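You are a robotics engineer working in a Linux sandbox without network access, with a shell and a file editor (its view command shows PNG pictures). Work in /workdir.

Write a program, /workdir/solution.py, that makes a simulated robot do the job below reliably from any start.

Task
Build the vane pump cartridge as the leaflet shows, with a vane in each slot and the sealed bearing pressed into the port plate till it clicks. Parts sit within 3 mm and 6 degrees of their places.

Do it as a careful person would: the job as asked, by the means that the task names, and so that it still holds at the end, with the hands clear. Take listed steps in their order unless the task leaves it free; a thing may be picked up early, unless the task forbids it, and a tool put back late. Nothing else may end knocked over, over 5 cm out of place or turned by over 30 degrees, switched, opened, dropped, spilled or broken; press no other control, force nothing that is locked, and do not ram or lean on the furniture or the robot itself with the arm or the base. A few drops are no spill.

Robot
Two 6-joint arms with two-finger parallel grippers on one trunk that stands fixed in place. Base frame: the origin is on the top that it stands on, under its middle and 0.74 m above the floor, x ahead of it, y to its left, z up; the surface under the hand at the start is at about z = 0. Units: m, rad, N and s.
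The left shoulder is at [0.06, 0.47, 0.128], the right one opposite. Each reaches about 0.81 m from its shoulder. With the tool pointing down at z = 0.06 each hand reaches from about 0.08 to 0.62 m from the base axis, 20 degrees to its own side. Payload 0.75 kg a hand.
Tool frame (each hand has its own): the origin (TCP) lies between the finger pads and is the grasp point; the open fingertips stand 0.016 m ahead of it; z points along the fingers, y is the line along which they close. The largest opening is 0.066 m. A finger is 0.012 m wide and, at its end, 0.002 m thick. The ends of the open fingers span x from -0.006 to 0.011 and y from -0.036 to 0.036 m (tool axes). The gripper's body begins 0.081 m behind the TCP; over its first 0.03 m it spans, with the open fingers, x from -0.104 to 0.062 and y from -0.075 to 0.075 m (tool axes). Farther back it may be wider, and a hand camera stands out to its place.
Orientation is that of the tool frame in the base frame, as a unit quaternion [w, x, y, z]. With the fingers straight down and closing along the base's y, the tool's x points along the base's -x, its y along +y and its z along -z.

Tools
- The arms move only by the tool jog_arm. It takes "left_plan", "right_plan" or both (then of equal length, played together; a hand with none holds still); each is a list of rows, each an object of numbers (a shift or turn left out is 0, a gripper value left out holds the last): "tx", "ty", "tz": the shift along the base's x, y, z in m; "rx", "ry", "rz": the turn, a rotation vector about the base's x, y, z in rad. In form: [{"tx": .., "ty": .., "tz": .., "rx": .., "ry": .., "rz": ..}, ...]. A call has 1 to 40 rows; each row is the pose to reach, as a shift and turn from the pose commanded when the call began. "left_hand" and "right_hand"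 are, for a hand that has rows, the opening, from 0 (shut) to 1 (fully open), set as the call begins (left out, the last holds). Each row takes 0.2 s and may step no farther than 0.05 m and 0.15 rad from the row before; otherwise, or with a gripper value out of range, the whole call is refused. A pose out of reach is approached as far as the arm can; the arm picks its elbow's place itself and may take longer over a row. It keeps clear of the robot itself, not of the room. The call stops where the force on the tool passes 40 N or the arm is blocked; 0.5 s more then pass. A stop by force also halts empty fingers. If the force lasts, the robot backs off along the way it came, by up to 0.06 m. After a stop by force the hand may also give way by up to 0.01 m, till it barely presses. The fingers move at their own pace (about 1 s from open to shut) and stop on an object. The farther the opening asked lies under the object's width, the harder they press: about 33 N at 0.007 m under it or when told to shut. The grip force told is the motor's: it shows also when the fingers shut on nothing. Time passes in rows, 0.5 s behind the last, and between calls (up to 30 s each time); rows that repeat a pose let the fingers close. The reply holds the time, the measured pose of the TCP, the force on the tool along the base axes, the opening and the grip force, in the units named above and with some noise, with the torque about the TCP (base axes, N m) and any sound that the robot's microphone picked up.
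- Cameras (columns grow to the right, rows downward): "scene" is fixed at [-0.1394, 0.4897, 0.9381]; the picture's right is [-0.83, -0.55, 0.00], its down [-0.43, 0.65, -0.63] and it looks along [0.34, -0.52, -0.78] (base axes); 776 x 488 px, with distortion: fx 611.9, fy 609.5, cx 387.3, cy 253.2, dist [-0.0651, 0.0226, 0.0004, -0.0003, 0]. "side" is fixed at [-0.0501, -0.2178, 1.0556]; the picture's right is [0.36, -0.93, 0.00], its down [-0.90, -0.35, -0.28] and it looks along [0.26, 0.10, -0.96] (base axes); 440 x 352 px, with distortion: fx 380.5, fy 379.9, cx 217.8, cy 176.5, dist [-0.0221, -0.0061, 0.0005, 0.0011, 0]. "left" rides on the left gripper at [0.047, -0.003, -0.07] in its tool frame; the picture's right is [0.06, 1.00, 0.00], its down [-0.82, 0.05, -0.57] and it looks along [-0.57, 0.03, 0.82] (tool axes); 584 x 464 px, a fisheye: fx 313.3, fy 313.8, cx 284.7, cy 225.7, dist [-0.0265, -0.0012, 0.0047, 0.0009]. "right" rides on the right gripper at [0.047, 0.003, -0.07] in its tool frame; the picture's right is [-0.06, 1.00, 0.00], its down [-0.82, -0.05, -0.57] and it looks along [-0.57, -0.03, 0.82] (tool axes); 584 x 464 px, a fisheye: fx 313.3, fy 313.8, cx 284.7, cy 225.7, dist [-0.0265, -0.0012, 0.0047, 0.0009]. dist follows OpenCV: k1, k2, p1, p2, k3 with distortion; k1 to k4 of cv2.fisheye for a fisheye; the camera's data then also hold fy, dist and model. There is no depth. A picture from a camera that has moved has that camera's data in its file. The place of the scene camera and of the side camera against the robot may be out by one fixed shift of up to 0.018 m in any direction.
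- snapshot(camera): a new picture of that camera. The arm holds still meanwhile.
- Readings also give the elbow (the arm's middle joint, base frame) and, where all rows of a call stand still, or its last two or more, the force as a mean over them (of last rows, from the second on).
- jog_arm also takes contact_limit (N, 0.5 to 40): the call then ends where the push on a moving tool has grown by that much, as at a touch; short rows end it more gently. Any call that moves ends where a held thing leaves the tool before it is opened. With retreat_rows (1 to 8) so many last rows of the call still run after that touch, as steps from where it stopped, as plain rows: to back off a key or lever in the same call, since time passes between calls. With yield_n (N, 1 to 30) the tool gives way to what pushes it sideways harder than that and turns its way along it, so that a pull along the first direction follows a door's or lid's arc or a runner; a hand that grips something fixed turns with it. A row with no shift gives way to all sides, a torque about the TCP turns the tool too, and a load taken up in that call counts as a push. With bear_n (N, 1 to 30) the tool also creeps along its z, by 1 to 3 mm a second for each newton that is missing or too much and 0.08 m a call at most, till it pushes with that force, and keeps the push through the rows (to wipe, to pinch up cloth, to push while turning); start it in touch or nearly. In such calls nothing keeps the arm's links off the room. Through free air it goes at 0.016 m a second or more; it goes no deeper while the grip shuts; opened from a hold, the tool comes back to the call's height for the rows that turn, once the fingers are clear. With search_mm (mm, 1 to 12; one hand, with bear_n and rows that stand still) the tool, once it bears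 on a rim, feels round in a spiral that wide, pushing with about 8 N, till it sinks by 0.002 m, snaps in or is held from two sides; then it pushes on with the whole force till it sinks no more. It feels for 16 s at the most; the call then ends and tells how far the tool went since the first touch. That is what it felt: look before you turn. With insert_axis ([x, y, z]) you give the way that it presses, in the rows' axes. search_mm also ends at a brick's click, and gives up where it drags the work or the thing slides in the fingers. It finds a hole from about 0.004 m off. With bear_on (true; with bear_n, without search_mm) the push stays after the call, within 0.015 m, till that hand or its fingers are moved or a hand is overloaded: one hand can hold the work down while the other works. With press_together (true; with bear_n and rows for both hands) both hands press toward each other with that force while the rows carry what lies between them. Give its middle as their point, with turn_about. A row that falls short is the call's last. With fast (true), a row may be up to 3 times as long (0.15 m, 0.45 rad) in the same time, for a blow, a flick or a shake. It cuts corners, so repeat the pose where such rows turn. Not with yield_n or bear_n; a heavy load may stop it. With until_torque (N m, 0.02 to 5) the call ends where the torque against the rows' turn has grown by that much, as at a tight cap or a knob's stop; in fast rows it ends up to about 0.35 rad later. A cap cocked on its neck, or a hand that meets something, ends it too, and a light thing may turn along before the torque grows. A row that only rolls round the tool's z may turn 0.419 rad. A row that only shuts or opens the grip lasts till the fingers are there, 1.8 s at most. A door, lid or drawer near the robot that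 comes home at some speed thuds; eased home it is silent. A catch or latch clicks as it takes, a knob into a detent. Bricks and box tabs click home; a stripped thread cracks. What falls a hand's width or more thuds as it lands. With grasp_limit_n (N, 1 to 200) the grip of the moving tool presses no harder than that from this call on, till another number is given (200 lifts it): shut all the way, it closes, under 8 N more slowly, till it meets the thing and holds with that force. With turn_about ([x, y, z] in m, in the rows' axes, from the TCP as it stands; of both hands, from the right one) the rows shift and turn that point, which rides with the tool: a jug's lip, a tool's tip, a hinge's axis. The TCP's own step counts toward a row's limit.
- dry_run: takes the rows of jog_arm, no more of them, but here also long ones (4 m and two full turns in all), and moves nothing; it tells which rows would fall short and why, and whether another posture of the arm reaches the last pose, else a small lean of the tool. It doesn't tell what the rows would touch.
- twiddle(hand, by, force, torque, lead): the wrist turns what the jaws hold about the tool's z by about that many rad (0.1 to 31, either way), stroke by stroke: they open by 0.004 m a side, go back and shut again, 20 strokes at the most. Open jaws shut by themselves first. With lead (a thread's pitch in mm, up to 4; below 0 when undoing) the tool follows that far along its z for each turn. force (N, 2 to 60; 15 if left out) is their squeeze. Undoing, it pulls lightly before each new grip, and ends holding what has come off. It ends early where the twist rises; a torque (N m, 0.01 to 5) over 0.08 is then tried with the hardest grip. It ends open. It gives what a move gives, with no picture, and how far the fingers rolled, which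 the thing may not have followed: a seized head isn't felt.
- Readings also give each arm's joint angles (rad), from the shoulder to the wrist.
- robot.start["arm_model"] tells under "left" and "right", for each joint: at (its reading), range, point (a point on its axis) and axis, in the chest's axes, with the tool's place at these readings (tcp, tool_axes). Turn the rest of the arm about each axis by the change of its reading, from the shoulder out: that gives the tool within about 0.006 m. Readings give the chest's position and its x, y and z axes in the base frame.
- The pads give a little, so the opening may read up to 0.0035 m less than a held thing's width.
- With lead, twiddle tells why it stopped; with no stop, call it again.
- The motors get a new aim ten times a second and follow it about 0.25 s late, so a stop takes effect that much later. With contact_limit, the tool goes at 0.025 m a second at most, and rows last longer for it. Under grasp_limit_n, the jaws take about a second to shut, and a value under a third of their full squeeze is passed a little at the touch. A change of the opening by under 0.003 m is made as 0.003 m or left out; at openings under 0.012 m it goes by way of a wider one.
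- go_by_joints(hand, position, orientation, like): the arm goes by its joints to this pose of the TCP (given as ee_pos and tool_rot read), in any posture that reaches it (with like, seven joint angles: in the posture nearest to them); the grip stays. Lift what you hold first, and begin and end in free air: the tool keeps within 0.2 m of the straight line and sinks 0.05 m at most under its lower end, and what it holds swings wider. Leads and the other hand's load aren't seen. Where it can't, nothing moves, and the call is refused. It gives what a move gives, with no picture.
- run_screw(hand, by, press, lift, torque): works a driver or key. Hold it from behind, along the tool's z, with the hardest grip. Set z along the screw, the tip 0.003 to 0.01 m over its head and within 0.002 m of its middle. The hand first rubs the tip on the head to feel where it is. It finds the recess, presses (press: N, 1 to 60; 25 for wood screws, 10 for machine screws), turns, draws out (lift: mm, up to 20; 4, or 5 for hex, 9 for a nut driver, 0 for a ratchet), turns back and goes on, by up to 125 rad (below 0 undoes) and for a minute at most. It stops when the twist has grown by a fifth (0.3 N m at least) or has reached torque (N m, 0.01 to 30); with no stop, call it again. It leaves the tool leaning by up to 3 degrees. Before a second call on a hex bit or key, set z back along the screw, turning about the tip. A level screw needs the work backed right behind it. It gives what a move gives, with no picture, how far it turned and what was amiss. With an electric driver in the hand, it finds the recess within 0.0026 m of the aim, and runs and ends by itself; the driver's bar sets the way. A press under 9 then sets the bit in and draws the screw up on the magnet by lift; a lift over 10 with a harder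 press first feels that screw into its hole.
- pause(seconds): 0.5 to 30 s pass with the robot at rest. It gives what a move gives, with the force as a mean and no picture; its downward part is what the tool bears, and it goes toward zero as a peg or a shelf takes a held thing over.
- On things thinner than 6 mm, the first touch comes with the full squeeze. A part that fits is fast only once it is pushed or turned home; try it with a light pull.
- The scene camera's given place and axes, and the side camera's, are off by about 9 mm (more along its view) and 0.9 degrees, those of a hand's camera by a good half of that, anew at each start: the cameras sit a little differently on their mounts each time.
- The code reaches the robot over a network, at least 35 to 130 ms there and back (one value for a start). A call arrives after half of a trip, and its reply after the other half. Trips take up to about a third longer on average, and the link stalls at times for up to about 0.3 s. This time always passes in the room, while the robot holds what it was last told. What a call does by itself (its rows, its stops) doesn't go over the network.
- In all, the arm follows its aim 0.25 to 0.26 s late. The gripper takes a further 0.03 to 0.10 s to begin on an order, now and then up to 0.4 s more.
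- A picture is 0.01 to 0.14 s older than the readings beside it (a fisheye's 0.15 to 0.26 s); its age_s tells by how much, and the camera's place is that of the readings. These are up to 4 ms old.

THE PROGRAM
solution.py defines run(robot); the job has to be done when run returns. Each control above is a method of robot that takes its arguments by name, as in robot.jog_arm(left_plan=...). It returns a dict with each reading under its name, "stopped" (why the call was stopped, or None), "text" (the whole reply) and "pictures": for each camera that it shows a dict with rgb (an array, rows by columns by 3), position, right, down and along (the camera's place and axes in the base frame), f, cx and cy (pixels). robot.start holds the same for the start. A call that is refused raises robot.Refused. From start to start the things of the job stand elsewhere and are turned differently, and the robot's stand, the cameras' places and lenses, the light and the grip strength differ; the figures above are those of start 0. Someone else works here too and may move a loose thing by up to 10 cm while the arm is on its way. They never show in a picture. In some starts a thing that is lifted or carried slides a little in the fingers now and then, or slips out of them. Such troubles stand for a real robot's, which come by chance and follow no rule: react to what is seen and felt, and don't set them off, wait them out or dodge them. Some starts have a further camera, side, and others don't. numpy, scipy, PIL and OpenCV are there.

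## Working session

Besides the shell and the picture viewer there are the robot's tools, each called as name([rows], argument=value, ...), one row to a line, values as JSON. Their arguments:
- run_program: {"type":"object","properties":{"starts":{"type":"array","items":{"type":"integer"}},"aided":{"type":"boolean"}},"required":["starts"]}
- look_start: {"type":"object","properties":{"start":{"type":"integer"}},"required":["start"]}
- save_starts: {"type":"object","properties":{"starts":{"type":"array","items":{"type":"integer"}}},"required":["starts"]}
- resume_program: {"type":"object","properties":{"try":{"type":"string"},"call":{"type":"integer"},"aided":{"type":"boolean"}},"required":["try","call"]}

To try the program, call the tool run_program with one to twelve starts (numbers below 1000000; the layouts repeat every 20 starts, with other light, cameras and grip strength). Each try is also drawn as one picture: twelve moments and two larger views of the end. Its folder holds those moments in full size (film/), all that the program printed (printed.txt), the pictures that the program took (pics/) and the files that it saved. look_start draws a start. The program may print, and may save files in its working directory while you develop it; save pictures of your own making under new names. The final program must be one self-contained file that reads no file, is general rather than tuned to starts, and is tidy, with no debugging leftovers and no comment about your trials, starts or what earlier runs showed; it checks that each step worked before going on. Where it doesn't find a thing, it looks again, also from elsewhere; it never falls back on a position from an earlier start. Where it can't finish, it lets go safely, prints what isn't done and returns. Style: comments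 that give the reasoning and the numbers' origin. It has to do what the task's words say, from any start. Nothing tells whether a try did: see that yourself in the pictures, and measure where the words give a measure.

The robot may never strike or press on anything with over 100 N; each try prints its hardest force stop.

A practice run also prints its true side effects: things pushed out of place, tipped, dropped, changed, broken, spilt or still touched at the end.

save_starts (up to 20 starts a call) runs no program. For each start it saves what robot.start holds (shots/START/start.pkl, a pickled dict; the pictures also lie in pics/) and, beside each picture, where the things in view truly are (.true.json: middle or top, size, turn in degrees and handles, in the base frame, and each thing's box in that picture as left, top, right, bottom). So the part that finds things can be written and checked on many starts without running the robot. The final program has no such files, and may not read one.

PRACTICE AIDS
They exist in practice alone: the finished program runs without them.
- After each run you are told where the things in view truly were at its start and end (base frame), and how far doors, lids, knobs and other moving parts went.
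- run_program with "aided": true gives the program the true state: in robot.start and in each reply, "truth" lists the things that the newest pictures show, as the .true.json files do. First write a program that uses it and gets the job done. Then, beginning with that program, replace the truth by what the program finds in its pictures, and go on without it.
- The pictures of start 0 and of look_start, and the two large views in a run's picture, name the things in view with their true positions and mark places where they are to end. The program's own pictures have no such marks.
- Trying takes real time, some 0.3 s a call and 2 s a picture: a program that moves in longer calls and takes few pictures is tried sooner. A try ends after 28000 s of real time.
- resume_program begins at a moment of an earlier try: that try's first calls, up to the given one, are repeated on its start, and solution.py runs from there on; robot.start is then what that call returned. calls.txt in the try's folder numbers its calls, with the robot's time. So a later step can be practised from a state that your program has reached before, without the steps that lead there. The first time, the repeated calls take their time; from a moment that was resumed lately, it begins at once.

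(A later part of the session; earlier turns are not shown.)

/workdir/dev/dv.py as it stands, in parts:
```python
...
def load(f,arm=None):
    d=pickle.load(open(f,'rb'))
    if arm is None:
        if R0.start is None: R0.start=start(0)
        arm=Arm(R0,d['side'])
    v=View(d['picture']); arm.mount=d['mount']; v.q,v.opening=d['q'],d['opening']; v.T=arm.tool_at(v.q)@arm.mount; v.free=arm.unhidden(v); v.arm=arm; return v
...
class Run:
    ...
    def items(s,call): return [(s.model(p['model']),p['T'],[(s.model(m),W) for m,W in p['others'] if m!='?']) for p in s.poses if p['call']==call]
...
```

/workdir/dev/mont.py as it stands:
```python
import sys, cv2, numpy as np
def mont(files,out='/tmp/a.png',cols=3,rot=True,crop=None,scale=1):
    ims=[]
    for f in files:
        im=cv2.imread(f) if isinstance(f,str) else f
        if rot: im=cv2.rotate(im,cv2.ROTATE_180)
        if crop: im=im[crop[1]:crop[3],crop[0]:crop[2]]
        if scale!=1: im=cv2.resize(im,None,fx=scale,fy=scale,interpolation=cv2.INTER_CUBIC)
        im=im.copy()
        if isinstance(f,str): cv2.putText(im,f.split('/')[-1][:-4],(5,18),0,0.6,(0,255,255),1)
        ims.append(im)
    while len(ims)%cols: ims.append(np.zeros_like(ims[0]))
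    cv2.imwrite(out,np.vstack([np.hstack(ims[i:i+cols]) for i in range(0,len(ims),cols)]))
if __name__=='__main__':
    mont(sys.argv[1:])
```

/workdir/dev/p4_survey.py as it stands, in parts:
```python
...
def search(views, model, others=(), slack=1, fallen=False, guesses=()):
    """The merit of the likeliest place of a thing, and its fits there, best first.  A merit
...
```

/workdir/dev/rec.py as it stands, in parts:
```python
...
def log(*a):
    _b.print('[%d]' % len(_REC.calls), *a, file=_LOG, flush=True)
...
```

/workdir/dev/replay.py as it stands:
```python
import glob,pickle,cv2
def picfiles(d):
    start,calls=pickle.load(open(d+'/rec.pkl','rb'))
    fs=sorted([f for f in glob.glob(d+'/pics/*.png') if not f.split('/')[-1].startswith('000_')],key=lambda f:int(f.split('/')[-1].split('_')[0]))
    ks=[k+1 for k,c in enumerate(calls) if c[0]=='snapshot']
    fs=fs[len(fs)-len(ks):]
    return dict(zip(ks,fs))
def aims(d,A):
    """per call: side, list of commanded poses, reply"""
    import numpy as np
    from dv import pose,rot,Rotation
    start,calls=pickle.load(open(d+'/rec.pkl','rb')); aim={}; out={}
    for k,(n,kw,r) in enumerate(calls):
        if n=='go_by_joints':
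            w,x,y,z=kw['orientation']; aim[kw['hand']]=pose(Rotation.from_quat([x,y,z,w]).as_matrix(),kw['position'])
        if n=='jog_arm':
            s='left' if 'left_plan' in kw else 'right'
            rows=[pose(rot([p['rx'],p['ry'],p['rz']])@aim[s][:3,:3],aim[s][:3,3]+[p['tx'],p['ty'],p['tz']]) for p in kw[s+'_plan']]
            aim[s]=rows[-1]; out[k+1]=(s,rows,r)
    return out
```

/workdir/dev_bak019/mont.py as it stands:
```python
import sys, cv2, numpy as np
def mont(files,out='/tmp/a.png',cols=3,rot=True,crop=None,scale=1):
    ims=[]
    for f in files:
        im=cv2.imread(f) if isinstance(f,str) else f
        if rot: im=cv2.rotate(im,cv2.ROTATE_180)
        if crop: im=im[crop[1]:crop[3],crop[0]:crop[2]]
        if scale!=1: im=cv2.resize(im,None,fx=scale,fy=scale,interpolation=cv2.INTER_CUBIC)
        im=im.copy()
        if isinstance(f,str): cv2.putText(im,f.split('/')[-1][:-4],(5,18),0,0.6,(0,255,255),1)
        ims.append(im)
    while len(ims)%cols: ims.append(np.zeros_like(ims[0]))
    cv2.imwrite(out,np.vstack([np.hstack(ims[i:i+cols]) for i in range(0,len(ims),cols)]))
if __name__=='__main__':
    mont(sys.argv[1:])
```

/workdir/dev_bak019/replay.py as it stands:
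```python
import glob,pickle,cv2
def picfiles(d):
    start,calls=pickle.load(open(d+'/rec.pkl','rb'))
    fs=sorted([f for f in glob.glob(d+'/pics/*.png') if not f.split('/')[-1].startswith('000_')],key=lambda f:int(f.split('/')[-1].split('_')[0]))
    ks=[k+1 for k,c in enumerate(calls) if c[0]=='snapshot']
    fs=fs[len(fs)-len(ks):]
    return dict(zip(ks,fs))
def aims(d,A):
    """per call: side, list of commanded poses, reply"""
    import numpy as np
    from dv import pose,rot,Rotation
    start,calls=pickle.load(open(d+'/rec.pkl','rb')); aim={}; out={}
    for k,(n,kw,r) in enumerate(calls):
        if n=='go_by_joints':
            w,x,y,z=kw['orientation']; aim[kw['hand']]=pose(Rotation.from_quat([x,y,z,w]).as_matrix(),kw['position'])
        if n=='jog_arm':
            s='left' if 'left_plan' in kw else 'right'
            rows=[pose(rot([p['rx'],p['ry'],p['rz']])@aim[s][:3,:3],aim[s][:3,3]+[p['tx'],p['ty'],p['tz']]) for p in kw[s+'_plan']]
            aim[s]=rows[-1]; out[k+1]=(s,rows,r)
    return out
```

View /workdir/runs/021_start22/film.png

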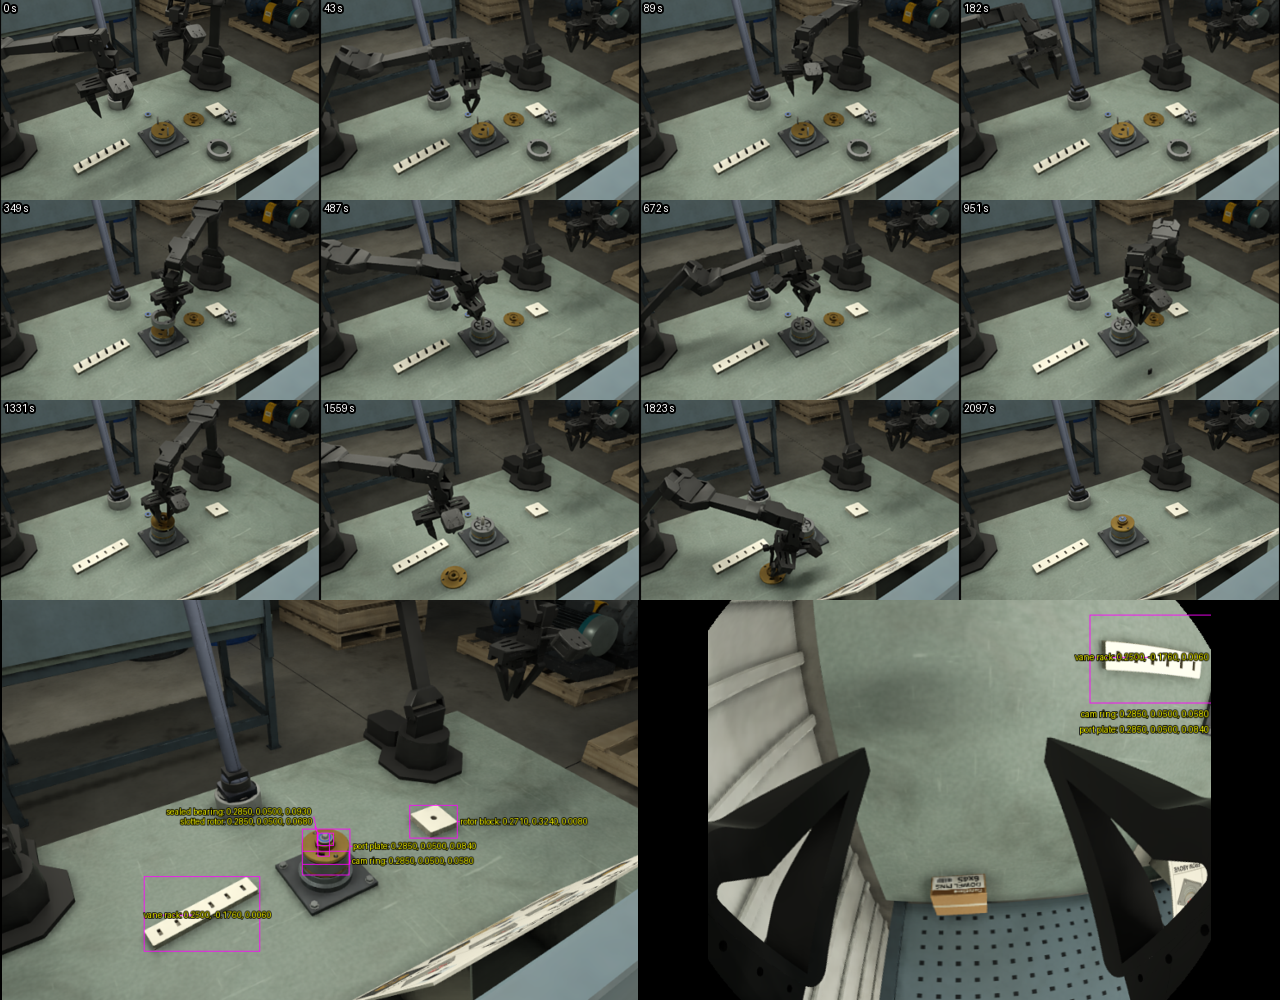

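```bash
cd /workdir/runs/021_start22; awk -F'[][]' '$2>=226 && $2<=303' log.txt | cut -c1-170 | grep -v "sink\|NOTE" | head -90
```

```text
[228]   sight fixture 5 score 0.79 n 659 [ 1.71  0.27 -1.09  0.26 -0.59 -0.02] tilt 0.5
[228]   sight rotor 1 score 0.84 n 180 [-0.9  -0.06  0.02  0.14  0.43 -0.43] tilt 0.0
[228]    slot 18 brassy 0.00 r/b 1.04 [116. 115. 111.]
[228]  seated True [0. 0. 0. 0. 0. 0.]
[228] === direct vane [ 7.   2.4 24. ] right lean 15 cost 12.9 [0.29 0.07]
[232]   sight vane rack 4 score 0.97 n 360 [-0.58  0.17  0.58  0.54 -0.38 -0.29] tilt 1.0
[234]   sight vane rack 4 score 0.85 n 261 [ 0.19 -0.14 -0.25 -1.2   0.23 -0.01] tilt 0.3
[234]  pick off [-0.37  1.12 -0.08 -0.2  -0.01 -0.12]
[236]   sight vane rack 4 score 0.81 n 272 [ 0.52  0.09 -0.27 -0.09  0.38  0.01] tilt 0.4
[236]  pick off [ 0.15 -1.48 -0.57  0.15 -0.08 -0.06]
[238]   sight vane rack 4 score 0.81 n 270 [-0.54  0.14  0.45 -0.24 -0.29  0.  ] tilt 0.6
[238]  pick off [ 0.49  0.14  0.2  -0.07  0.13 -0.19]
[239]  closed 4.0 33.0 [0.4, -1.6, 4.9]
[241]  lifted 4.0 [0.1, -0.9, -5.5]
[242]   wide 0.00 0.68
[242]   held vane score 0.68 n 35 [  7.14   0.49  -1.69   4.39 -12.12  -0.67] w 4.0
[244]   wide 0.11 0.98
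[244]   held vane score 0.98 n 21 [-14.89  -0.     2.65  -0.8   29.86  -2.25] w 4.0
[244]   sight fixture 6 score 0.71 n 618 [-1.26  0.93 -0.17 -0.22  0.29  0.05] tilt 0.1
[244]   sight rotor 1 score 0.79 n 168 [ 0.16  0.25 -0.04  0.02 -0.33  1.07] tilt 0.0
[246]   sight fixture 6 score 0.70 n 191 [ 0.02 -1.2   0.89 -0.01  0.21  0.27] tilt 0.1
[246]   sight rotor 1 score 0.54 n 21 [-0.15 -0.32  0.02 -0.09 -0.19  0.52] tilt 0.0
[246]  seat off [ 1.87  1.09 -0.84 -0.14  0.25 -0.36]
[248]   sight fixture 6 score 0.68 n 194 [-0.32 -0.26  0.34 -0.14 -0.22  0.02] tilt 0.1
[248]   sight rotor 1 score 0.72 n 33 [-0.14  0.16 -0.    0.22  0.12 -1.89] tilt 0.0
[248]  seat off [-0.47 -1.96  0.42 -0.05  0.14  1.71]
[250]   sight fixture 6 score 0.72 n 185 [ 0.03  0.15  0.14  0.02 -0.   -0.18] tilt 0.1
[250]   sight rotor 1 score 0.78 n 21 [-0.1  -0.14 -0.   -0.01  0.    0.01] tilt 0.0
[250]  seat off [-0.41  0.25 -0.02  0.02 -0.01  0.11]
[252]  at [ 3.79 -1.28 24.09 -0.4  -1.33 -0.13]
[254]  felt [ 5.66 -0.94 23.11 -0.25 -1.95  1.23]
[255]  felt [ 5.7  -0.14 23.99 -0.72 -3.4   1.62]
[258]   held vane score 0.90 n 28 [-0.43 -0.07 -1.23  0.16 -0.18  0.03] w 4.0
[258]   sight fixture 6 score 0.80 n 165 [ 0.01  0.08 -0.07 -0.17 -0.15  0.05] tilt 0.3
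[258]   sight rotor 1 score 0.99 n 21 [-0.09  0.26 -0.02  0.2   0.04  0.61] tilt 0.0
[260]   sight fixture 6 score 0.78 n 213 [-0.33 -0.29  0.93 -0.    0.44  0.32] tilt 0.3
[260]   sight rotor 1 score 0.94 n 32 [ 0.33  0.08  0.01 -0.22 -0.36 -0.09] tilt 0.0
[260]  seat off [-7.   -3.74 -5.85 -0.23  0.37 -0.08]
[262]   sight fixture 6 score 0.72 n 182 [-0.31 -0.    0.48  0.12 -0.15 -0.08] tilt 0.1
[262]   sight rotor 1 score 0.68 n 21 [ 0.05  0.28 -0.03 -0.03  0.18  0.1 ] tilt 0.0
[262]  seat off [-0.51  0.35 -1.74  0.18 -0.21  0.03]
[264]  at [ 2.46 -1.94 21.37 -0.33 -1.03  0.01]
[265]  felt [ 4.32 -1.81 20.69 -0.55 -1.91 -0.35]
[266]  felt [ 6.53 -3.37 20.46 -0.35 -1.33 -0.16]
[269]   held vane score 0.99 n 30 [-0.04  0.32 -1.07 -0.52  0.76  0.11] w 4.0
[269]   sight fixture 6 score 0.82 n 179 [ 0.11  0.68 -0.5   0.12  0.09  0.13] tilt 0.1
[269]   sight rotor 1 score 0.90 n 34 [-0.03 -0.02  0.01 -0.14 -0.01 -1.25] tilt 0.0
[271]   sight fixture 6 score 0.86 n 194 [ 0.15 -0.78  0.39 -0.21 -0.01  0.05] tilt 0.2
[271]   sight rotor 1 score 0.91 n 37 [ 0.06 -0.21  0.02  0.2  -0.09 -0.71] tilt 0.0
[271]  seat off [-2.46 -5.99 -7.76 -0.22  0.25  0.69]
[273]   sight fixture 6 score 0.80 n 183 [ 0.06  0.2  -0.18  0.11  0.01  0.06] tilt 0.1
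[273]   sight rotor 1 score 0.92 n 23 [ 0.05  0.17 -0.01 -0.12  0.04  0.35] tilt 0.0
[273]  seat off [-0.23  1.21 -0.28  0.4  -0.22 -0.27]
[275]   sight fixture 6 score 0.78 n 194 [-0.23 -0.03  0.23 -0.01 -0.03 -0.2 ] tilt 0.1
[275]   sight rotor 1 score 0.63 n 37 [ 0.03  0.05 -0.    0.02  0.02 -0.59] tilt 0.0
[275]  seat off [ 0.13 -1.32 -0.13 -0.27  0.03  0.75]
[277]   sight fixture 6 score 0.78 n 187 [ 0.06 -0.04  0.31  0.06 -0.05  0.11] tilt 0.0
[277]   sight rotor 1 score 0.67 n 22 [-0.04 -0.04 -0.   -0.02  0.06 -0.18] tilt 0.0
[277]  seat off [-1.05  0.37 -1.47 -0.07  0.21 -0.02]
[279]  at [ 2.3  -1.22 20.63 -0.38 -0.64 -0.08]
[280]  felt [ 8.2  -1.97 19.22 -0.39 -1.31 -0.48]
[281]  felt [ 5.88 -6.18 21.53 -0.2  -2.08  1.43]
[284]   held vane score 0.94 n 28 [ 0.93 -0.27  2.8   0.31 -1.05 -0.12] w 4.0
[284]   sight fixture 6 score 0.81 n 197 [-0.57 -0.33 -0.76 -0.24  0.44 -0.82] tilt 0.5
[284]   sight rotor 1 score 0.44 n 40 [ 0.07 -0.51 -0.01  0.02 -0.49 -1.83] tilt 0.0
[286]   sight fixture 6 score 0.82 n 212 [-0.27  0.11  0.49 -0.06 -0.18 -0.15] tilt 0.4
[286]   sight rotor 1 score 0.80 n 39 [-0.09 -0.55 -0.04  0.15 -0.37 -0.27] tilt 0.0
[286]  seat off [ -7.22 -27.08 -13.35   0.51   0.6    0.73]
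[288]   sight fixture 6 score 0.78 n 193 [ 0.86  0.34  0.05  0.33 -0.22  0.61] tilt 0.1
[288]   sight rotor 1 score 0.89 n 30 [ 0.31 -0.04 -0.06 -0.2   0.38  0.01] tilt 0.0
[288]  seat off [ -4.61 -16.5    3.93  -1.44  -1.11   0.09]
[290]   sight fixture 6 score 0.83 n 192 [-0.1  -0.13 -0.22 -0.11 -0.13  0.25] tilt 0.1
[290]   sight rotor 1 score 0.74 n 32 [ 0.04 -0.01 -0.02  0.16  0.05  0.05] tilt 0.0
[290]  seat off [ -4.3  -15.36   4.05  -1.18  -0.7    0.58]
[292]   sight fixture 6 score 0.81 n 195 [ 0.11  0.27  0.15 -0.01 -0.07 -0.04] tilt 0.2
[292]   sight rotor 1 score 0.72 n 33 [-0.03  0.08 -0.02  0.04  0.05 -0.09] tilt 0.0
[292]  seat off [ -5.33 -17.02   3.15  -1.11  -0.61   0.72]
[294]   sight fixture 6 score 0.85 n 194 [ 0.06 -0.2  -0.27 -0.07  0.04  0.04] tilt 0.2
[294]   sight rotor 1 score 0.82 n 30 [ 0.05  0.06 -0.03  0.04 -0.07 -0.01] tilt 0.0
[294]  seat off [ -4.83 -16.35   3.69  -1.18  -0.69   0.67]
[296]   sight fixture 6 score 0.83 n 194 [-0.23 -0.04  0.22  0.1  -0.01  0.05] tilt 0.1
[296]   sight rotor 1 score 0.76 n 31 [ 0.03 -0.07 -0.02 -0.08  0.05 -0.23] tilt 0.0
[296]  seat off [ -5.2  -16.81   3.63  -1.49  -1.06   0.78]
[298]   sight fixture 6 score 0.84 n 192 [-0.15  0.07 -0.03  0.03 -0.01  0.01] tilt 0.1
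[298]   sight rotor 1 score 0.72 n 30 [-0.03  0.06 -0.02 -0.03  0.02  0.21] tilt 0.0
[298]  seat off [ -5.49 -17.44   3.06  -1.09  -0.7    0.33]
[300]  at [ -4.99 -22.79  22.01  -1.64  -1.53  -0.04]
[301]  felt [-10.8  -24.69  21.84  -1.81  -1.57   0.16]
[302]  felt [ -9.93 -25.65  22.14  -0.76  -0.33   1.3 ]
[303] === SETBACK the vane does not go in
```

```bash
cd /workdir/runs/021_start22; awk -F'[][]' '$2>=394 && $2<=437' log.txt | cut -c1-170 | grep -v "NOTE" | head -90
```

```text
[394]   sight fixture 7 score 0.66 n 745 [ 2.74 -0.12 -0.37  0.49 -0.05 -0.44] tilt 0.3
[394]   sight rotor 1 score 0.76 n 185 [-0.79 -0.36 -0.02 -0.45  0.18 -2.14] tilt 0.0
[394]    slot 18 brassy 0.00 r/b 1.04 [104.5 104.   99.5]
[394]  seated True [0. 0. 0. 0. 0. 0.]
[394] === direct vane [ 7.   2.4 24. ] right lean 20 cost 17.5 [0.28 0.06]
[398]   sight vane rack 2 score 0.99 n 283 [ 0.62 -0.64  2.44  1.13 -0.45 -0.23] tilt 0.9
[400]   sight vane rack 2 score 0.94 n 170 [-0.55  0.49 -0.79 -0.54  0.27  0.11] tilt 0.3
[400]  pick off [-1.64  1.07 -1.06 -0.19 -0.31  0.18]
[402]   sight vane rack 2 score 0.79 n 197 [-0.05  0.16  0.66  1.67  0.2   0.04] tilt 1.9
[402]  pick off [ 0.85 -0.92 -0.16 -0.    0.17 -0.2 ]
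[404]   sight vane rack 2 score 0.86 n 185 [ 0.66  0.02 -0.65 -0.65  0.53 -0.12] tilt 1.3
[404]  pick off [ 0.8  -1.23 -1.45  0.18  0.08  0.17]
[406]   sight vane rack 2 score 0.83 n 163 [ 0.4  -0.25  0.01 -0.97 -0.38  0.16] tilt 0.3
[406]  pick off [ 0.27 -0.69  0.19  0.3   0.08  0.  ]
[407]  closed 4.0 32.7 [2.5, 2.5, 5.2]
[409]  lifted 4.0 [0.3, 1.4, -5.4]
[410]   wide 0.00 0.99
[410]   held vane score 0.99 n 21 [  4.26   0.67  -0.35   0.74 -13.74  -0.18] w 4.0
[412]   wide 0.28 0.71
[412]   held vane score 0.71 n 62 [11.12 -1.02 -9.19 -0.98 -8.63  0.69] w 4.0
[412]   sight fixture 8 score 0.66 n 638 [-3.09  0.07 -0.17 -0.39  0.71 -0.03] tilt 0.6
[412]   sight rotor 1 score 0.71 n 131 [ 0.34  0.39 -0.03  0.13 -0.74 -0.31] tilt 0.0
[414]   sight fixture 8 score 0.63 n 551 [ 0.28  0.42  0.46  0.05  0.21 -0.13] tilt 0.7
[414]   sight rotor 1 score 0.76 n 107 [ 0.15  0.05 -0.01 -0.09 -0.2   0.2 ] tilt 0.0
[414]  seat off [ 4.37  2.41  2.66 -0.6  -0.69  0.26]
[416]   sight fixture 8 score 0.60 n 463 [-0.12  0.55  0.87  0.32 -0.09 -0.04] tilt 0.6
[416]   sight rotor 1 score 0.64 n 90 [-0.12 -0.09 -0.   -0.28  0.16 -0.05] tilt 0.0
[416]  seat off [ 2.85  4.66 -9.84  1.3   0.55  0.57]
[418]   sight fixture 8 score 0.62 n 588 [-0.2   0.17 -0.2   0.21  0.17  0.04] tilt 0.8
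[418]   sight rotor 1 score 0.73 n 122 [ 0.12 -0.09 -0.05 -0.26 -0.07 -0.37] tilt 0.0
[418]  seat off [ 0.4  -0.56 17.44 -1.68 -0.48  0.47]
[420]   sight fixture 8 score 0.65 n 466 [-0.21 -1.27 -0.09 -0.03 -0.12  0.27] tilt 0.7
[420]   sight rotor 1 score 0.78 n 79 [ 0.18  0.23 -0.03  0.05  0.09  0.82] tilt 0.0
[420]  seat off [ 4.26  2.25 -4.67  0.74 -0.06 -0.81]
[422]   sight fixture 8 score 0.61 n 557 [ 0.57  2.06  0.97 -0.38  0.11 -0.39] tilt 0.7
[422]   sight rotor 1 score 0.65 n 127 [ 0.34  0.28 -0.    0.32 -0.19 -0.56] tilt 0.0
[422]  seat off [-1.41  6.84  3.57  0.61  0.31  1.  ]
[424]   sight fixture 8 score 0.53 n 538 [-0.46 -1.16  0.37  0.46 -0.52 -0.01] tilt 0.4
[424]   sight rotor 1 score 0.42 n 129 [ 0.56  0.89 -0.09 -0.31  0.63  0.16] tilt 0.1
[424]  seat off [-1.43  4.3  -3.35  1.78  0.18 -0.12]
[426]   sight fixture 8 score 0.60 n 599 [ 0.77  0.47 -1.05 -0.27  0.07  0.79] tilt 0.3
[426]   sight rotor 1 score 0.75 n 127 [-0.22 -0.05 -0.04 -0.03  0.44  0.67] tilt 0.0
[426]  seat off [-0.45 -2.41 17.76 -2.24 -0.31 -1.55]
[427]   sink 8.0 lag 6.7 [0.88 1.82] [1.3, 8.1, 17.5]
[428]   sink 4.3 lag 7.5 [-1.07  4.27] [1.0, 8.6, 15.2]
[429]   sink 3.5 lag -6.8 [-4.05  4.43] [-1.4, 2.6, 4.2]
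[430]   sink 8.0 lag -10.3 [-4.4   5.39] [3.4, 13.0, 6.2]
[431]   sink 8.9 lag -4.3 [-4.84  6.19] [3.2, 13.7, 11.4]
[431]  at [ 8.42 -1.51  8.76 -1.86 -0.65 -0.57]
[436]   sight fixture 8 score 0.71 n 760 [-0.68 -0.09 -1.13 -0.27 -0.43 -0.58] tilt 0.3
[436]   sight rotor 1 score 0.81 n 186 [-0.39 -0.33  0.01  0.41  0.32  0.75] tilt 0.0
[436]    slot 18 brassy 0.00 r/b 1.04 [83.  82.5 78.5]
[436]  seated True [0. 0. 0. 0. 0. 0.]
[436] === direct port plate [41.98 42.   19.  ] left lean 0 cost 0.0 [0.29 0.05]
```

```bash
cd /workdir/dev; python3 see.py 021_start22 238,242,244,406,410,412 2 100 3
```

```text
(no output)
```

View /tmp/a.png

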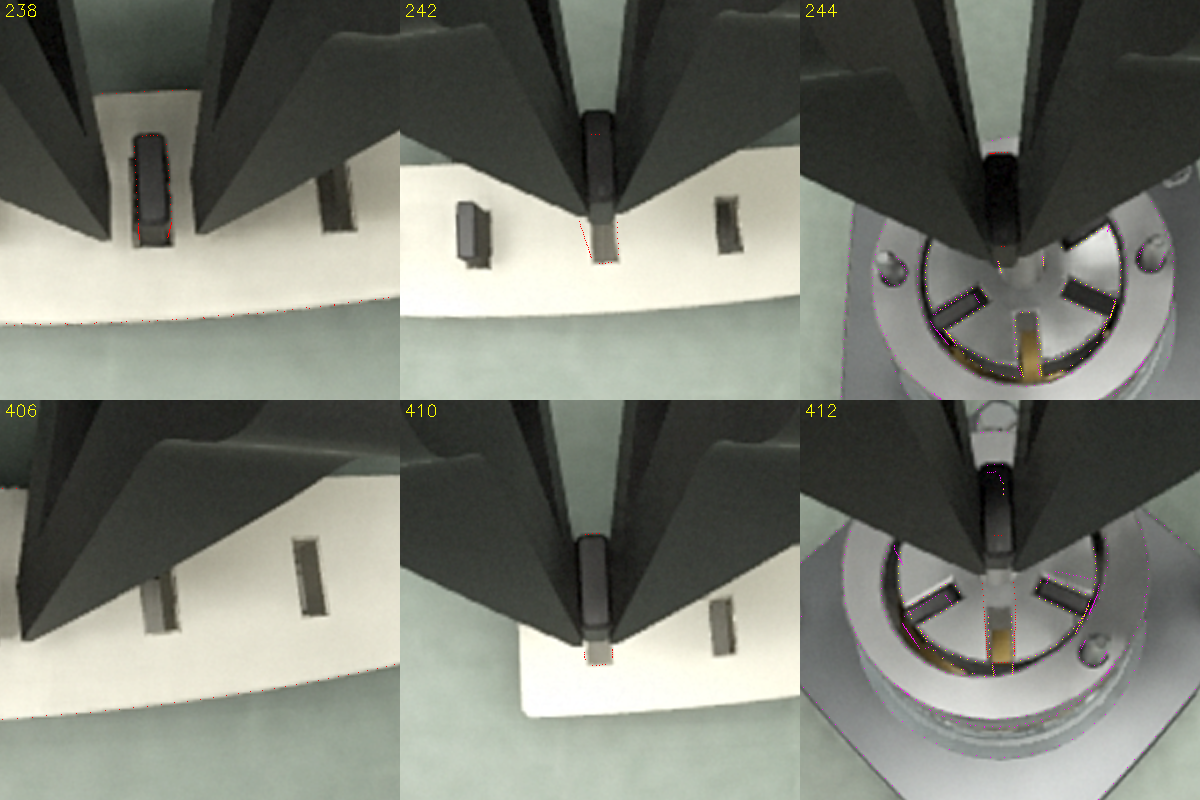

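```bash
cd /workdir/dev; python3 see.py 021_start22 167,228,394,436,682,730 2.3 100 3 raw; python3 - <<'E'
import pickle
s,c=pickle.load(open('/workdir/runs/021_start22/rec.pkl','rb'))
for k in (255,265,253): print(c[k-1][2]['text'][:900],'\n')
E
```

```text
clock: 724.4
left_ee_pos: [0.2924, 0.4768, 0.2705]
left_tool_rot: [-0.014, -0.032, 0.999, 0.018]
left_force: [-1.1, 0.4, 0.1]
left_mean force: [0.05, -0.01, 0.0]
left_ft_torque: [0.0, 0.02, 0.01]
left_grip_width: 0.066
left_grip_force: 0.1
left_joint angles: [0.002, -0.389, 0.0, 1.82, -0.035, 1.74, 0.058]
left_elbow: [0.001, 0.47, 0.428]
right_ee_pos: [0.287, 0.0649, 0.0994]
right_tool_rot: [-0.219, 0.646, 0.694, 0.23]
right_force: [-2.3, 0.3, 5.3]
right_mean force: [0.93, 0.76, 7.81]
right_ft_torque: [0.35, -0.19, -0.04]
right_grip_width: 0.004
right_grip_force: 32.9
right_joint angles: [1.066, 0.487, 0.0, 1.447, 0.489, 0.688, 2.267]
right_elbow: [0.1528, -0.3012, 0.3651]
right joints allow a turn about the tool's z of: [0.698, -5.236]
the right tool went since the first touch: [-0.0009, -0.001, 0.0008]
chest position: [0.0001, 0.0001, 0.1282]
chest axes: [[1.0, 0.0, 0.0001], [0.0, 1.0, 

clock: 754.6
left_ee_pos: [0.2924, 0.4768, 0.2705]
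left_tool_rot: [-0.014, -0.032, 0.999, 0.018]
left_force: [0.4, 0.0, 0.7]
left_mean force: [0.0, 0.04, 0.0]
left_ft_torque: [-0.01, -0.01, 0.02]
left_grip_width: 0.066
left_grip_force: 0.1
left_joint angles: [0.002, -0.389, 0.0, 1.82, -0.035, 1.74, 0.058]
left_elbow: [0.001, 0.47, 0.428]
right_ee_pos: [0.2875, 0.0649, 0.0986]
right_tool_rot: [-0.206, 0.656, 0.691, 0.221]
right_force: [8.1, 17.9, 6.0]
right_mean force: [0.29, 2.17, 7.86]
right_ft_torque: [-0.09, 0.09, 0.14]
right_grip_width: 0.004
right_grip_force: 33.0
right_joint angles: [1.077, 0.494, 0.0, 1.424, 0.426, 0.71, 2.342]
right_elbow: [0.1519, -0.2991, 0.3641]
right joints allow a turn about the tool's z of: [0.698, -5.411]
the right tool went since the first touch: [-0.0005, 0.0012, -0.0008]
chest position: [0.0001, 0.0001, 0.1282]
chest axes: [[1.0, 0.0, 0.0001], [0.0, 1.0 

clock: 706.4
left_ee_pos: [0.2924, 0.4768, 0.2705]
left_tool_rot: [-0.014, -0.032, 0.999, 0.018]
left_force: [0.8, -0.3, -0.7]
left_mean force: [0.0, 0.04, 0.04]
left_ft_torque: [0.0, -0.01, 0.02]
left_grip_width: 0.066
left_grip_force: 0.1
left_joint angles: [0.002, -0.389, 0.0, 1.82, -0.035, 1.74, 0.058]
left_elbow: [0.001, 0.47, 0.428]
right_ee_pos: [0.2877, 0.0647, 0.0986]
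right_tool_rot: [-0.213, 0.652, 0.694, 0.219]
right_force: [-3.4, -5.9, -0.9]
right_mean force: [-1.88, 0.44, 7.71]
right_ft_torque: [0.04, -0.03, -0.02]
right_grip_width: 0.004
right_grip_force: 32.5
right_joint angles: [1.068, 0.497, 0.0, 1.419, 0.454, 0.723, 2.309]
right_elbow: [0.1539, -0.2989, 0.363]
right joints allow a turn about the tool's z of: [0.698, -5.236]
the right tool went since the first touch: [-0.0002, 0.0007, -0.0008]
chest position: [0.0001, 0.0001, 0.1282]
chest axes: [[1.0, 0.0, 0.0], [0.0, 1 
```

View /tmp/a.png

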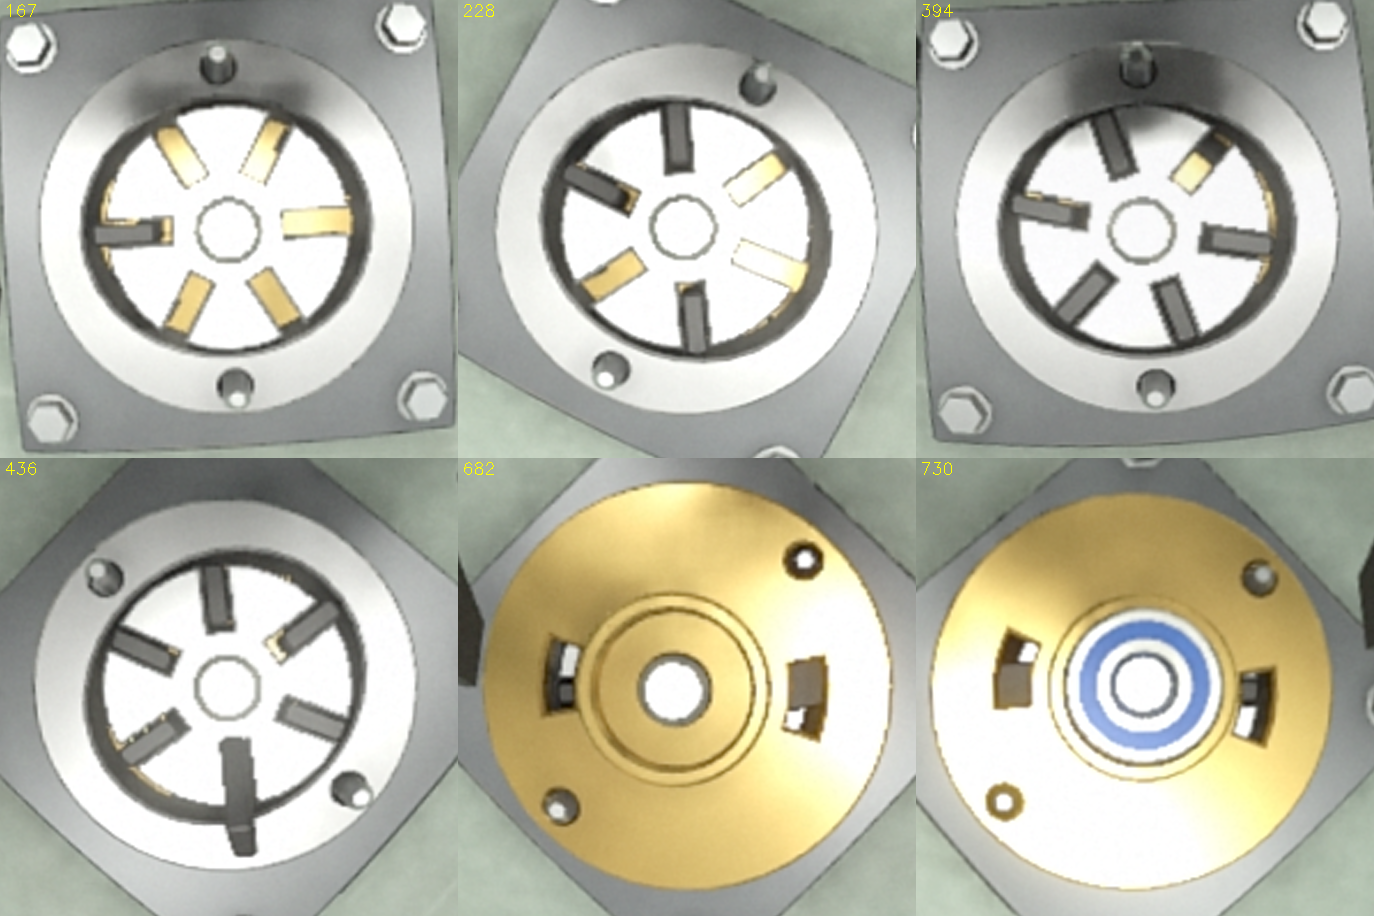

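```bash
cd /workdir/runs; cat > ../dev/st.py <<'E'
import glob,re,sys,numpy as np
np.set_printoptions(suppress=True,precision=2,linewidth=170)
num=r'-?\d+\.?\d*'
H={};AT={};SE={}
for pat in sys.argv[1:]:
  for f in sorted(glob.glob(f'/workdir/runs/{pat}*/log.txt')):
    cur=None;lean=None;n=0
    for l in open(f):
        m=re.search(r'=== (direct|relay) (.*?) \[.*?\] (\w+) lean (-?\d+)',l)
        if m: cur,lean,n=m.group(2),int(m.group(4)),0
        m=re.search(r'^\[(\d+)\]\s+held (.*) score (\S+) n (\d+) \[(.*)\]',l)
        if m: H.setdefault(m.group(2),[]).append((f.split('/')[3],int(m.group(1)),lean,n,float(m.group(3)),int(m.group(4)),np.array(m.group(5).split(),float))); n+=1
        m=re.search(r'^\[(\d+)\]  at \[(.*)\]',l)
        if m: AT.setdefault(cur,[]).append(np.array(m.group(2).split(),float))
        m=re.search(r'seated (\w+) \[(.*)\]',l)
        if m and cur!='vane': SE.setdefault(cur,[]).append(np.array(m.group(2).split(),float))
for k,v in H.items():
    print('==',k,len(v))
    for first in (True,False):
        w=[x for x in v if (x[3]==0)==first]
        if w: print(' first' if first else ' later','sd',np.percentile(abs(np.array([x[6] for x in w])),90,axis=0),'score p5 %.2f'%np.percentile([x[4] for x in w],5))
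    if k=='vane':
        for lean in sorted({x[2] for x in v}):
            w=[x for x in v if x[2]==lean]; print('  lean',lean,len(w),'n',np.percentile([x[5] for x in w],[0,50,100]),'score',np.percentile([x[4] for x in w],[0,50]),np.percentile(abs(np.array([x[6] for x in w])),80,axis=0))
    for x in v:
        if abs(x[6][:3]).max()>2.5 or abs(x[6][3:5]).max()>4: print('   ',x)
for k,v in AT.items(): print('at',k,np.sort(np.array(v)[:,2]) if k!='vane' else np.percentile(np.array(v)[:,2],[0,10,50,70,90]))
for k,v in SE.items(): print('seated',k,np.sort(np.array(v)[:,2]),abs(np.array(v)).max(0))
E
python3 ../dev/st.py 021 | cut -c1-200
```

```text
== cam ring 36
 first sd [1.07 1.05 0.64 0.91 2.42 2.1 ] score p5 0.72
 later sd [0.95 0.46 0.26 0.73 1.72 0.83] score p5 0.67
    ('021_start24', 60, 0, 3, 0.67, 146, array([ 0.94,  0.04, -5.69, -0.64, -2.07, -2.01]))
== rotor 29
 first sd [0.46 0.94 1.18 1.25 1.27 0.49] score p5 0.61
 later sd [0.48 0.38 1.26 1.21 0.85 0.51] score p5 0.63
== vane 78
 first sd [2.1  0.84 1.06 0.75 4.52 0.69] score p5 0.80
 later sd [1.46 0.27 2.65 0.59 1.87 0.67] score p5 0.62
  lean -35 4 n [37. 39. 41.] score [0.86 0.92] [0.39 0.27 0.91 0.53 0.74 0.3 ]
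  lean -30 2 n [37.  37.5 38. ] score [0.98 0.98] [0.3  0.3  0.08 0.23 0.05 0.14]
  lean -25 9 n [38. 41. 42.] score [0.9  0.99] [0.37 0.32 0.33 0.49 0.81 0.19]
  lean -20 12 n [35.  38.5 40. ] score [0.65 0.97] [0.27 0.2  0.43 0.63 0.75 0.23]
  lean -15 18 n [34. 37. 56.] score [0.74 0.98] [0.26 0.53 0.76 0.37 0.81 0.65]
  lean -10 10 n [29. 34. 38.] score [0.64 0.95] [0.29 0.13 0.54 0.34 1.3  0.38]
  lean -5 6 n [29. 30. 36.] score [0.77 0.91] [0.14 0.83 0.25 0.28 0.78 0.27]
  lean 10 6 n [14. 20. 21.] score [0.46 0.88] [0.11 0.25 0.28 0.15 0.84 0.06]
  lean 15 9 n [21. 28. 43.] score [0.62 0.84] [ 6.02  0.97  3.42  1.16 14.02  0.97]
  lean 20 2 n [21.  41.5 62. ] score [0.71 0.85] [ 9.75  0.95  7.42  0.93 12.72  0.59]
    ('021_start21', 242, 15, 0, 0.81, 43, array([ 4.42,  0.25, -8.42, -0.49, -9.16, -0.16]))
    ('021_start21', 244, 15, 1, 0.62, 42, array([ 2.24, -1.94, -4.35,  0.84,  1.58, -0.81]))
    ('021_start22', 242, 15, 0, 0.68, 35, array([  7.14,   0.49,  -1.69,   4.39, -12.12,  -0.67]))
    ('021_start22', 244, 15, 1, 0.98, 21, array([-14.89,  -0.  ,   2.65,  -0.8 ,  29.86,  -2.25]))
    ('021_start22', 284, 15, 4, 0.94, 28, array([ 0.93, -0.27,  2.8 ,  0.31, -1.05, -0.12]))
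    ('021_start22', 410, 20, 0, 0.99, 21, array([  4.26,   0.67,  -0.35,   0.74, -13.74,  -0.18]))
    ('021_start22', 412, 20, 1, 0.71, 62, array([11.12, -1.02, -9.19, -0.98, -8.63,  0.69]))
    ('021_start24', 233, 15, 0, 0.84, 26, array([  5.27,   1.06,  -1.29,   1.64, -16.86,  -1.2 ]))
    ('021_start24', 235, 15, 1, 0.62, 21, array([-2.2 ,  0.91,  1.46, -0.59,  9.05, -0.52]))
    ('021_start27', 199, -15, 1, 0.76, 56, array([ 1.46, -0.1 , -4.45, -0.25,  3.2 ,  0.67]))
== port plate 103
 first sd [0.53 0.93 0.74 0.73 0.67 0.28] score p5 0.71
 later sd [0.4  0.21 0.63 0.79 0.99 1.15] score p5 0.62
    ('021_start21', 312, 20, 5, 0.76, 179, array([-0.39, -0.55,  0.79, -4.28,  4.07,  1.12]))
    ('021_start22', 502, 0, 15, 0.65, 212, array([-1.76,  0.21, -0.7 ,  0.77,  4.29,  0.5 ]))
    ('021_start22', 524, 0, 23, 0.52, 190, array([-7.79, -0.28,  2.7 , -1.24, 27.49,  0.68]))
    ('021_start22', 526, 0, 24, 0.65, 188, array([-0.13,  0.09,  0.61,  0.38,  6.25, -0.05]))
    ('021_start22', 578, 20, 4, 0.72, 169, array([-1.47, -1.48,  0.65, -4.13,  4.47, -2.75]))
    ('021_start22', 601, 20, 12, 0.77, 173, array([ 1.62,  1.55, -0.75,  4.37, -4.43, -2.22]))
== bearing 39
 first sd [0.9  1.93 0.46 0.65 1.32 0.  ] score p5 0.78
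 later sd [0.37 0.16 0.38 0.69 0.86 0.02] score p5 0.76
    ('021_start31', 325, 0, 0, 0.85, 141, array([-0.03, -3.05,  0.01,  0.35, -0.03, -0.  ]))
at cam ring [ 1.73  1.89  2.03  2.15 21.5  31.57]
at rotor [0.86 1.44 1.87 1.94 2.4  3.05]
at vane [ 8.76 12.72 13.76 16.3  24.09]
at port plate [-0.07  0.98  1.77  2.04  4.33  4.78 14.22 14.65 15.59 15.61 16.4  28.53 33.7  33.74 34.42 36.08 36.48]
at bearing [ 4.47  4.75  4.98  5.82  6.26 19.75]
seated cam ring [-3.37 -3.22 -1.46 -0.54 -0.4  -0.31] [0.51 0.4  3.37 0.65 1.05 1.45]
seated rotor [-0.23 -0.13 -0.05 -0.02  0.    0.06] [0.42 0.78 0.23 1.68 0.89 1.3 ]
seated port plate [-2.32 -2.2  -1.95 -1.78 -1.74  4.69] [1.45 1.07 4.69 2.5  2.81 1.59]
seated bearing [-1.63 -1.38 -1.28 -1.14 -0.75  1.42] [0.32 0.52 1.63 0.61 1.12 0.  ]
```

```bash
cd /workdir/runs/021_start24; grep -n -B22 -A14 SETBACK log.txt | cut -c1-190
```

```text
165-[169]  lifted 3.7 [-0.5, 0.4, -5.2]
166-[170]   held vane score 0.90 n 19 [-0.18  0.26 -0.21  0.06  0.46  0.02] w 3.7
167-[173]   wide 0.46 0.34
168-[173]   held vane score 0.46 n 14 [ 0.01 -0.07  0.28 -0.08  0.02  0.02] w 3.7
169-[173]   sight fixture 5 score 0.73 n 466 [-2.34  1.36 -1.76 -0.09 -0.28  0.19] tilt 0.3
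170-[173]   sight rotor 1 score 0.66 n 129 [-0.27 -0.23 -0.01  0.21  0.18 -1.57] tilt 0.0
171-[175]   sight fixture 5 score 0.64 n 362 [0.14 0.25 1.17 0.12 0.06 0.08] tilt 0.3
172-[175]   sight rotor 1 score 0.55 n 60 [-0.5   0.22  0.01 -0.15  0.    0.46] tilt 0.0
173-[175]  seat off [-0.29  1.12 -0.48  0.23  0.09 -0.7 ]
174-[177]   sight fixture 5 score 0.67 n 322 [ 0.16  0.35  0.52  0.03 -0.09  0.12] tilt 0.2
175-[177]   sight rotor 1 score 0.51 n 41 [-0.14  0.14  0.    0.03  0.1  -0.16] tilt 0.0
176-[177]  seat off [-0.57 -1.37 -0.95  0.06 -0.01 -0.22]
177-[179]   sight fixture 5 score 0.65 n 327 [-0.26 -0.14  0.1   0.    0.08 -0.05] tilt 0.3
178-[179]   sight rotor 1 score 0.32 n 40 [ 0.04  0.    0.01 -0.04 -0.06  0.12] tilt 0.0
179-[179]  seat off [-0.35  0.59  0.03  0.04 -0.05  0.19]
180-[180]   sink 8.0 lag 4.3 [-0.04  0.38] [6.5, 14.4, 2.9]
181-[181]   sink 6.7 lag 7.3 [0.3  0.77] [2.9, 6.7, 3.9]
182-[181]  at [ 0.72  0.67 20.65  0.37 -0.52  0.11]
183-[182] NOTE jog_arm None [('the right tool went since the first touch', [-0.0001, -0.0001, -0.0028])]
184-[182]  felt [ 1.32  0.52 12.9   0.2  -1.71 -1.69]
185-[185] NOTE jog_arm stopped in row 6 (right hand): the force on the tool passed its limit at 40 N (the readings are from after the stop); the commanded pose is now the measured one [('sto
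186-[186] NOTE go_by_joints None [('stops so far', '1, the hardest at 40 N')]
187:[186] === SETBACK stopped in row 6 (right hand): the force on the tool passed its limit at 40 N (the readings are from after the stop); the commanded pose is now the measured one
188-[187] NOTE jog_arm None [('stops so far', '1, the hardest at 40 N')]
189-[188] NOTE jog_arm None [('stops so far', '1, the hardest at 40 N')]
190-[189] NOTE jog_arm None [('stops so far', '1, the hardest at 40 N')]
191-[190]   sight fixture 5 score 0.67 n 693 [-1.52 -0.43 -1.39 -0.17  1.13 -0.51] tilt 1.4
192-[190]   sight rotor 1 score 0.74 n 183 [ 0.88  0.31  0.02 -0.46 -1.08  0.13] tilt 0.0
193-[190]    slot 18 brassy 0.00 r/b 1.02 [84.5 84.5 82.5]
194-[190]  seated True [0. 0. 0. 0. 0. 0.]
195-[190] === direct vane [ 7.   2.4 24. ] right lean -30 cost 11.9 [0.3  0.04]
196-[191] NOTE jog_arm None [('stops so far', '1, the hardest at 40 N')]
197-[192] NOTE jog_arm None [('stops so far', '1, the hardest at 40 N')]
198-[193] NOTE jog_arm None [('stops so far', '1, the hardest at 40 N')]
199-[194]   sight vane rack 4 score 0.93 n 380 [-2.1  -0.41 -1.9  -0.8  -0.29  0.54] tilt 0.9
200-[195] NOTE jog_arm None [('stops so far', '1, the hardest at 40 N')]
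201-[196]   sight vane rack 4 score 0.82 n 385 [-0.11  0.23  0.58  0.24  0.05 -0.07] tilt 0.7
```

```bash
cd /workdir/dev; python3 - <<'E'
import pickle,numpy as np
np.set_printoptions(suppress=True,precision=2,linewidth=170)
s,c=pickle.load(open('/workdir/runs/021_start24/rec.pkl','rb'))
for k in range(178,189):
    n,kw,r=c[k-1]
    if n=='snapshot': continue
    p=kw.get('right_plan'); print(k,n,{a:b for a,b in kw.items() if 'plan' not in a and a not in('position','orientation','like')},p and (len(p),np.array([p[-1][x] for x in('tx','ty','tz')])*1e3), np.array(r['right_ee_pos'])*1e3,r['right_force'],r['right_grip_width'])
print(c[181][2]['text'][900:])
E
python3 see.py 021_start24 175,179,190 2.3 100 3
```

```text
178 jog_arm {} (21, array([-0.07,  0.41,  0.71])) [299.9  64.  100.4] [7.3, 18.7, 1.7] 0.0037
180 jog_arm {} (3, array([ 0.3 ,  0.16, -8.34])) [300.3  64.   96.7] [6.5, 14.4, 2.9] 0.0037
181 jog_arm {} (3, array([ 0.09,  0.16, -9.2 ])) [300.6  64.4  93. ] [2.9, 6.7, 3.9] 0.0037
182 jog_arm {'bear_n': 5, 'search_mm': 4, 'insert_axis': [0, 0, -1]} (2, array([0., 0., 0.])) [300.4  64.7  85.4] [6.3, 6.0, 10.7] 0.0041
183 jog_arm {'right_hand': 0.19393939393939394} (6, array([0., 0., 0.])) [298.3  66.6  84.6] [2.7, -3.9, 6.9] 0.0133
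184 jog_arm {} (8, array([ 0.18,  0.8 , 24.16])) [292.   67.   98.8] [-5.2, -20.4, -2.2] 0.0133
185 jog_arm {} (8, array([-36.32, -24.41,  29.5 ])) [278.7  58.6 121.4] [-5.3, -15.3, -2.7] 0.0111
186 go_by_joints {'hand': 'right'} None [279.6  58.4 119.2] [-0.2, 0.7, 6.7] 0.0111
187 jog_arm {} (4, array([ 0.17,  2.89, 42.26])) [279.3  60.  139.1] [-0.5, -2.3, -4.8] 0.0111
188 jog_arm {} (4, array([-15.55, -18.53,  -4.72])) [266.5  41.4 138.9] [5.2, 15.9, 1.0] 0.0111
0, 1.0, 0.0], [-0.0001, 0.0, 1.0]]
```

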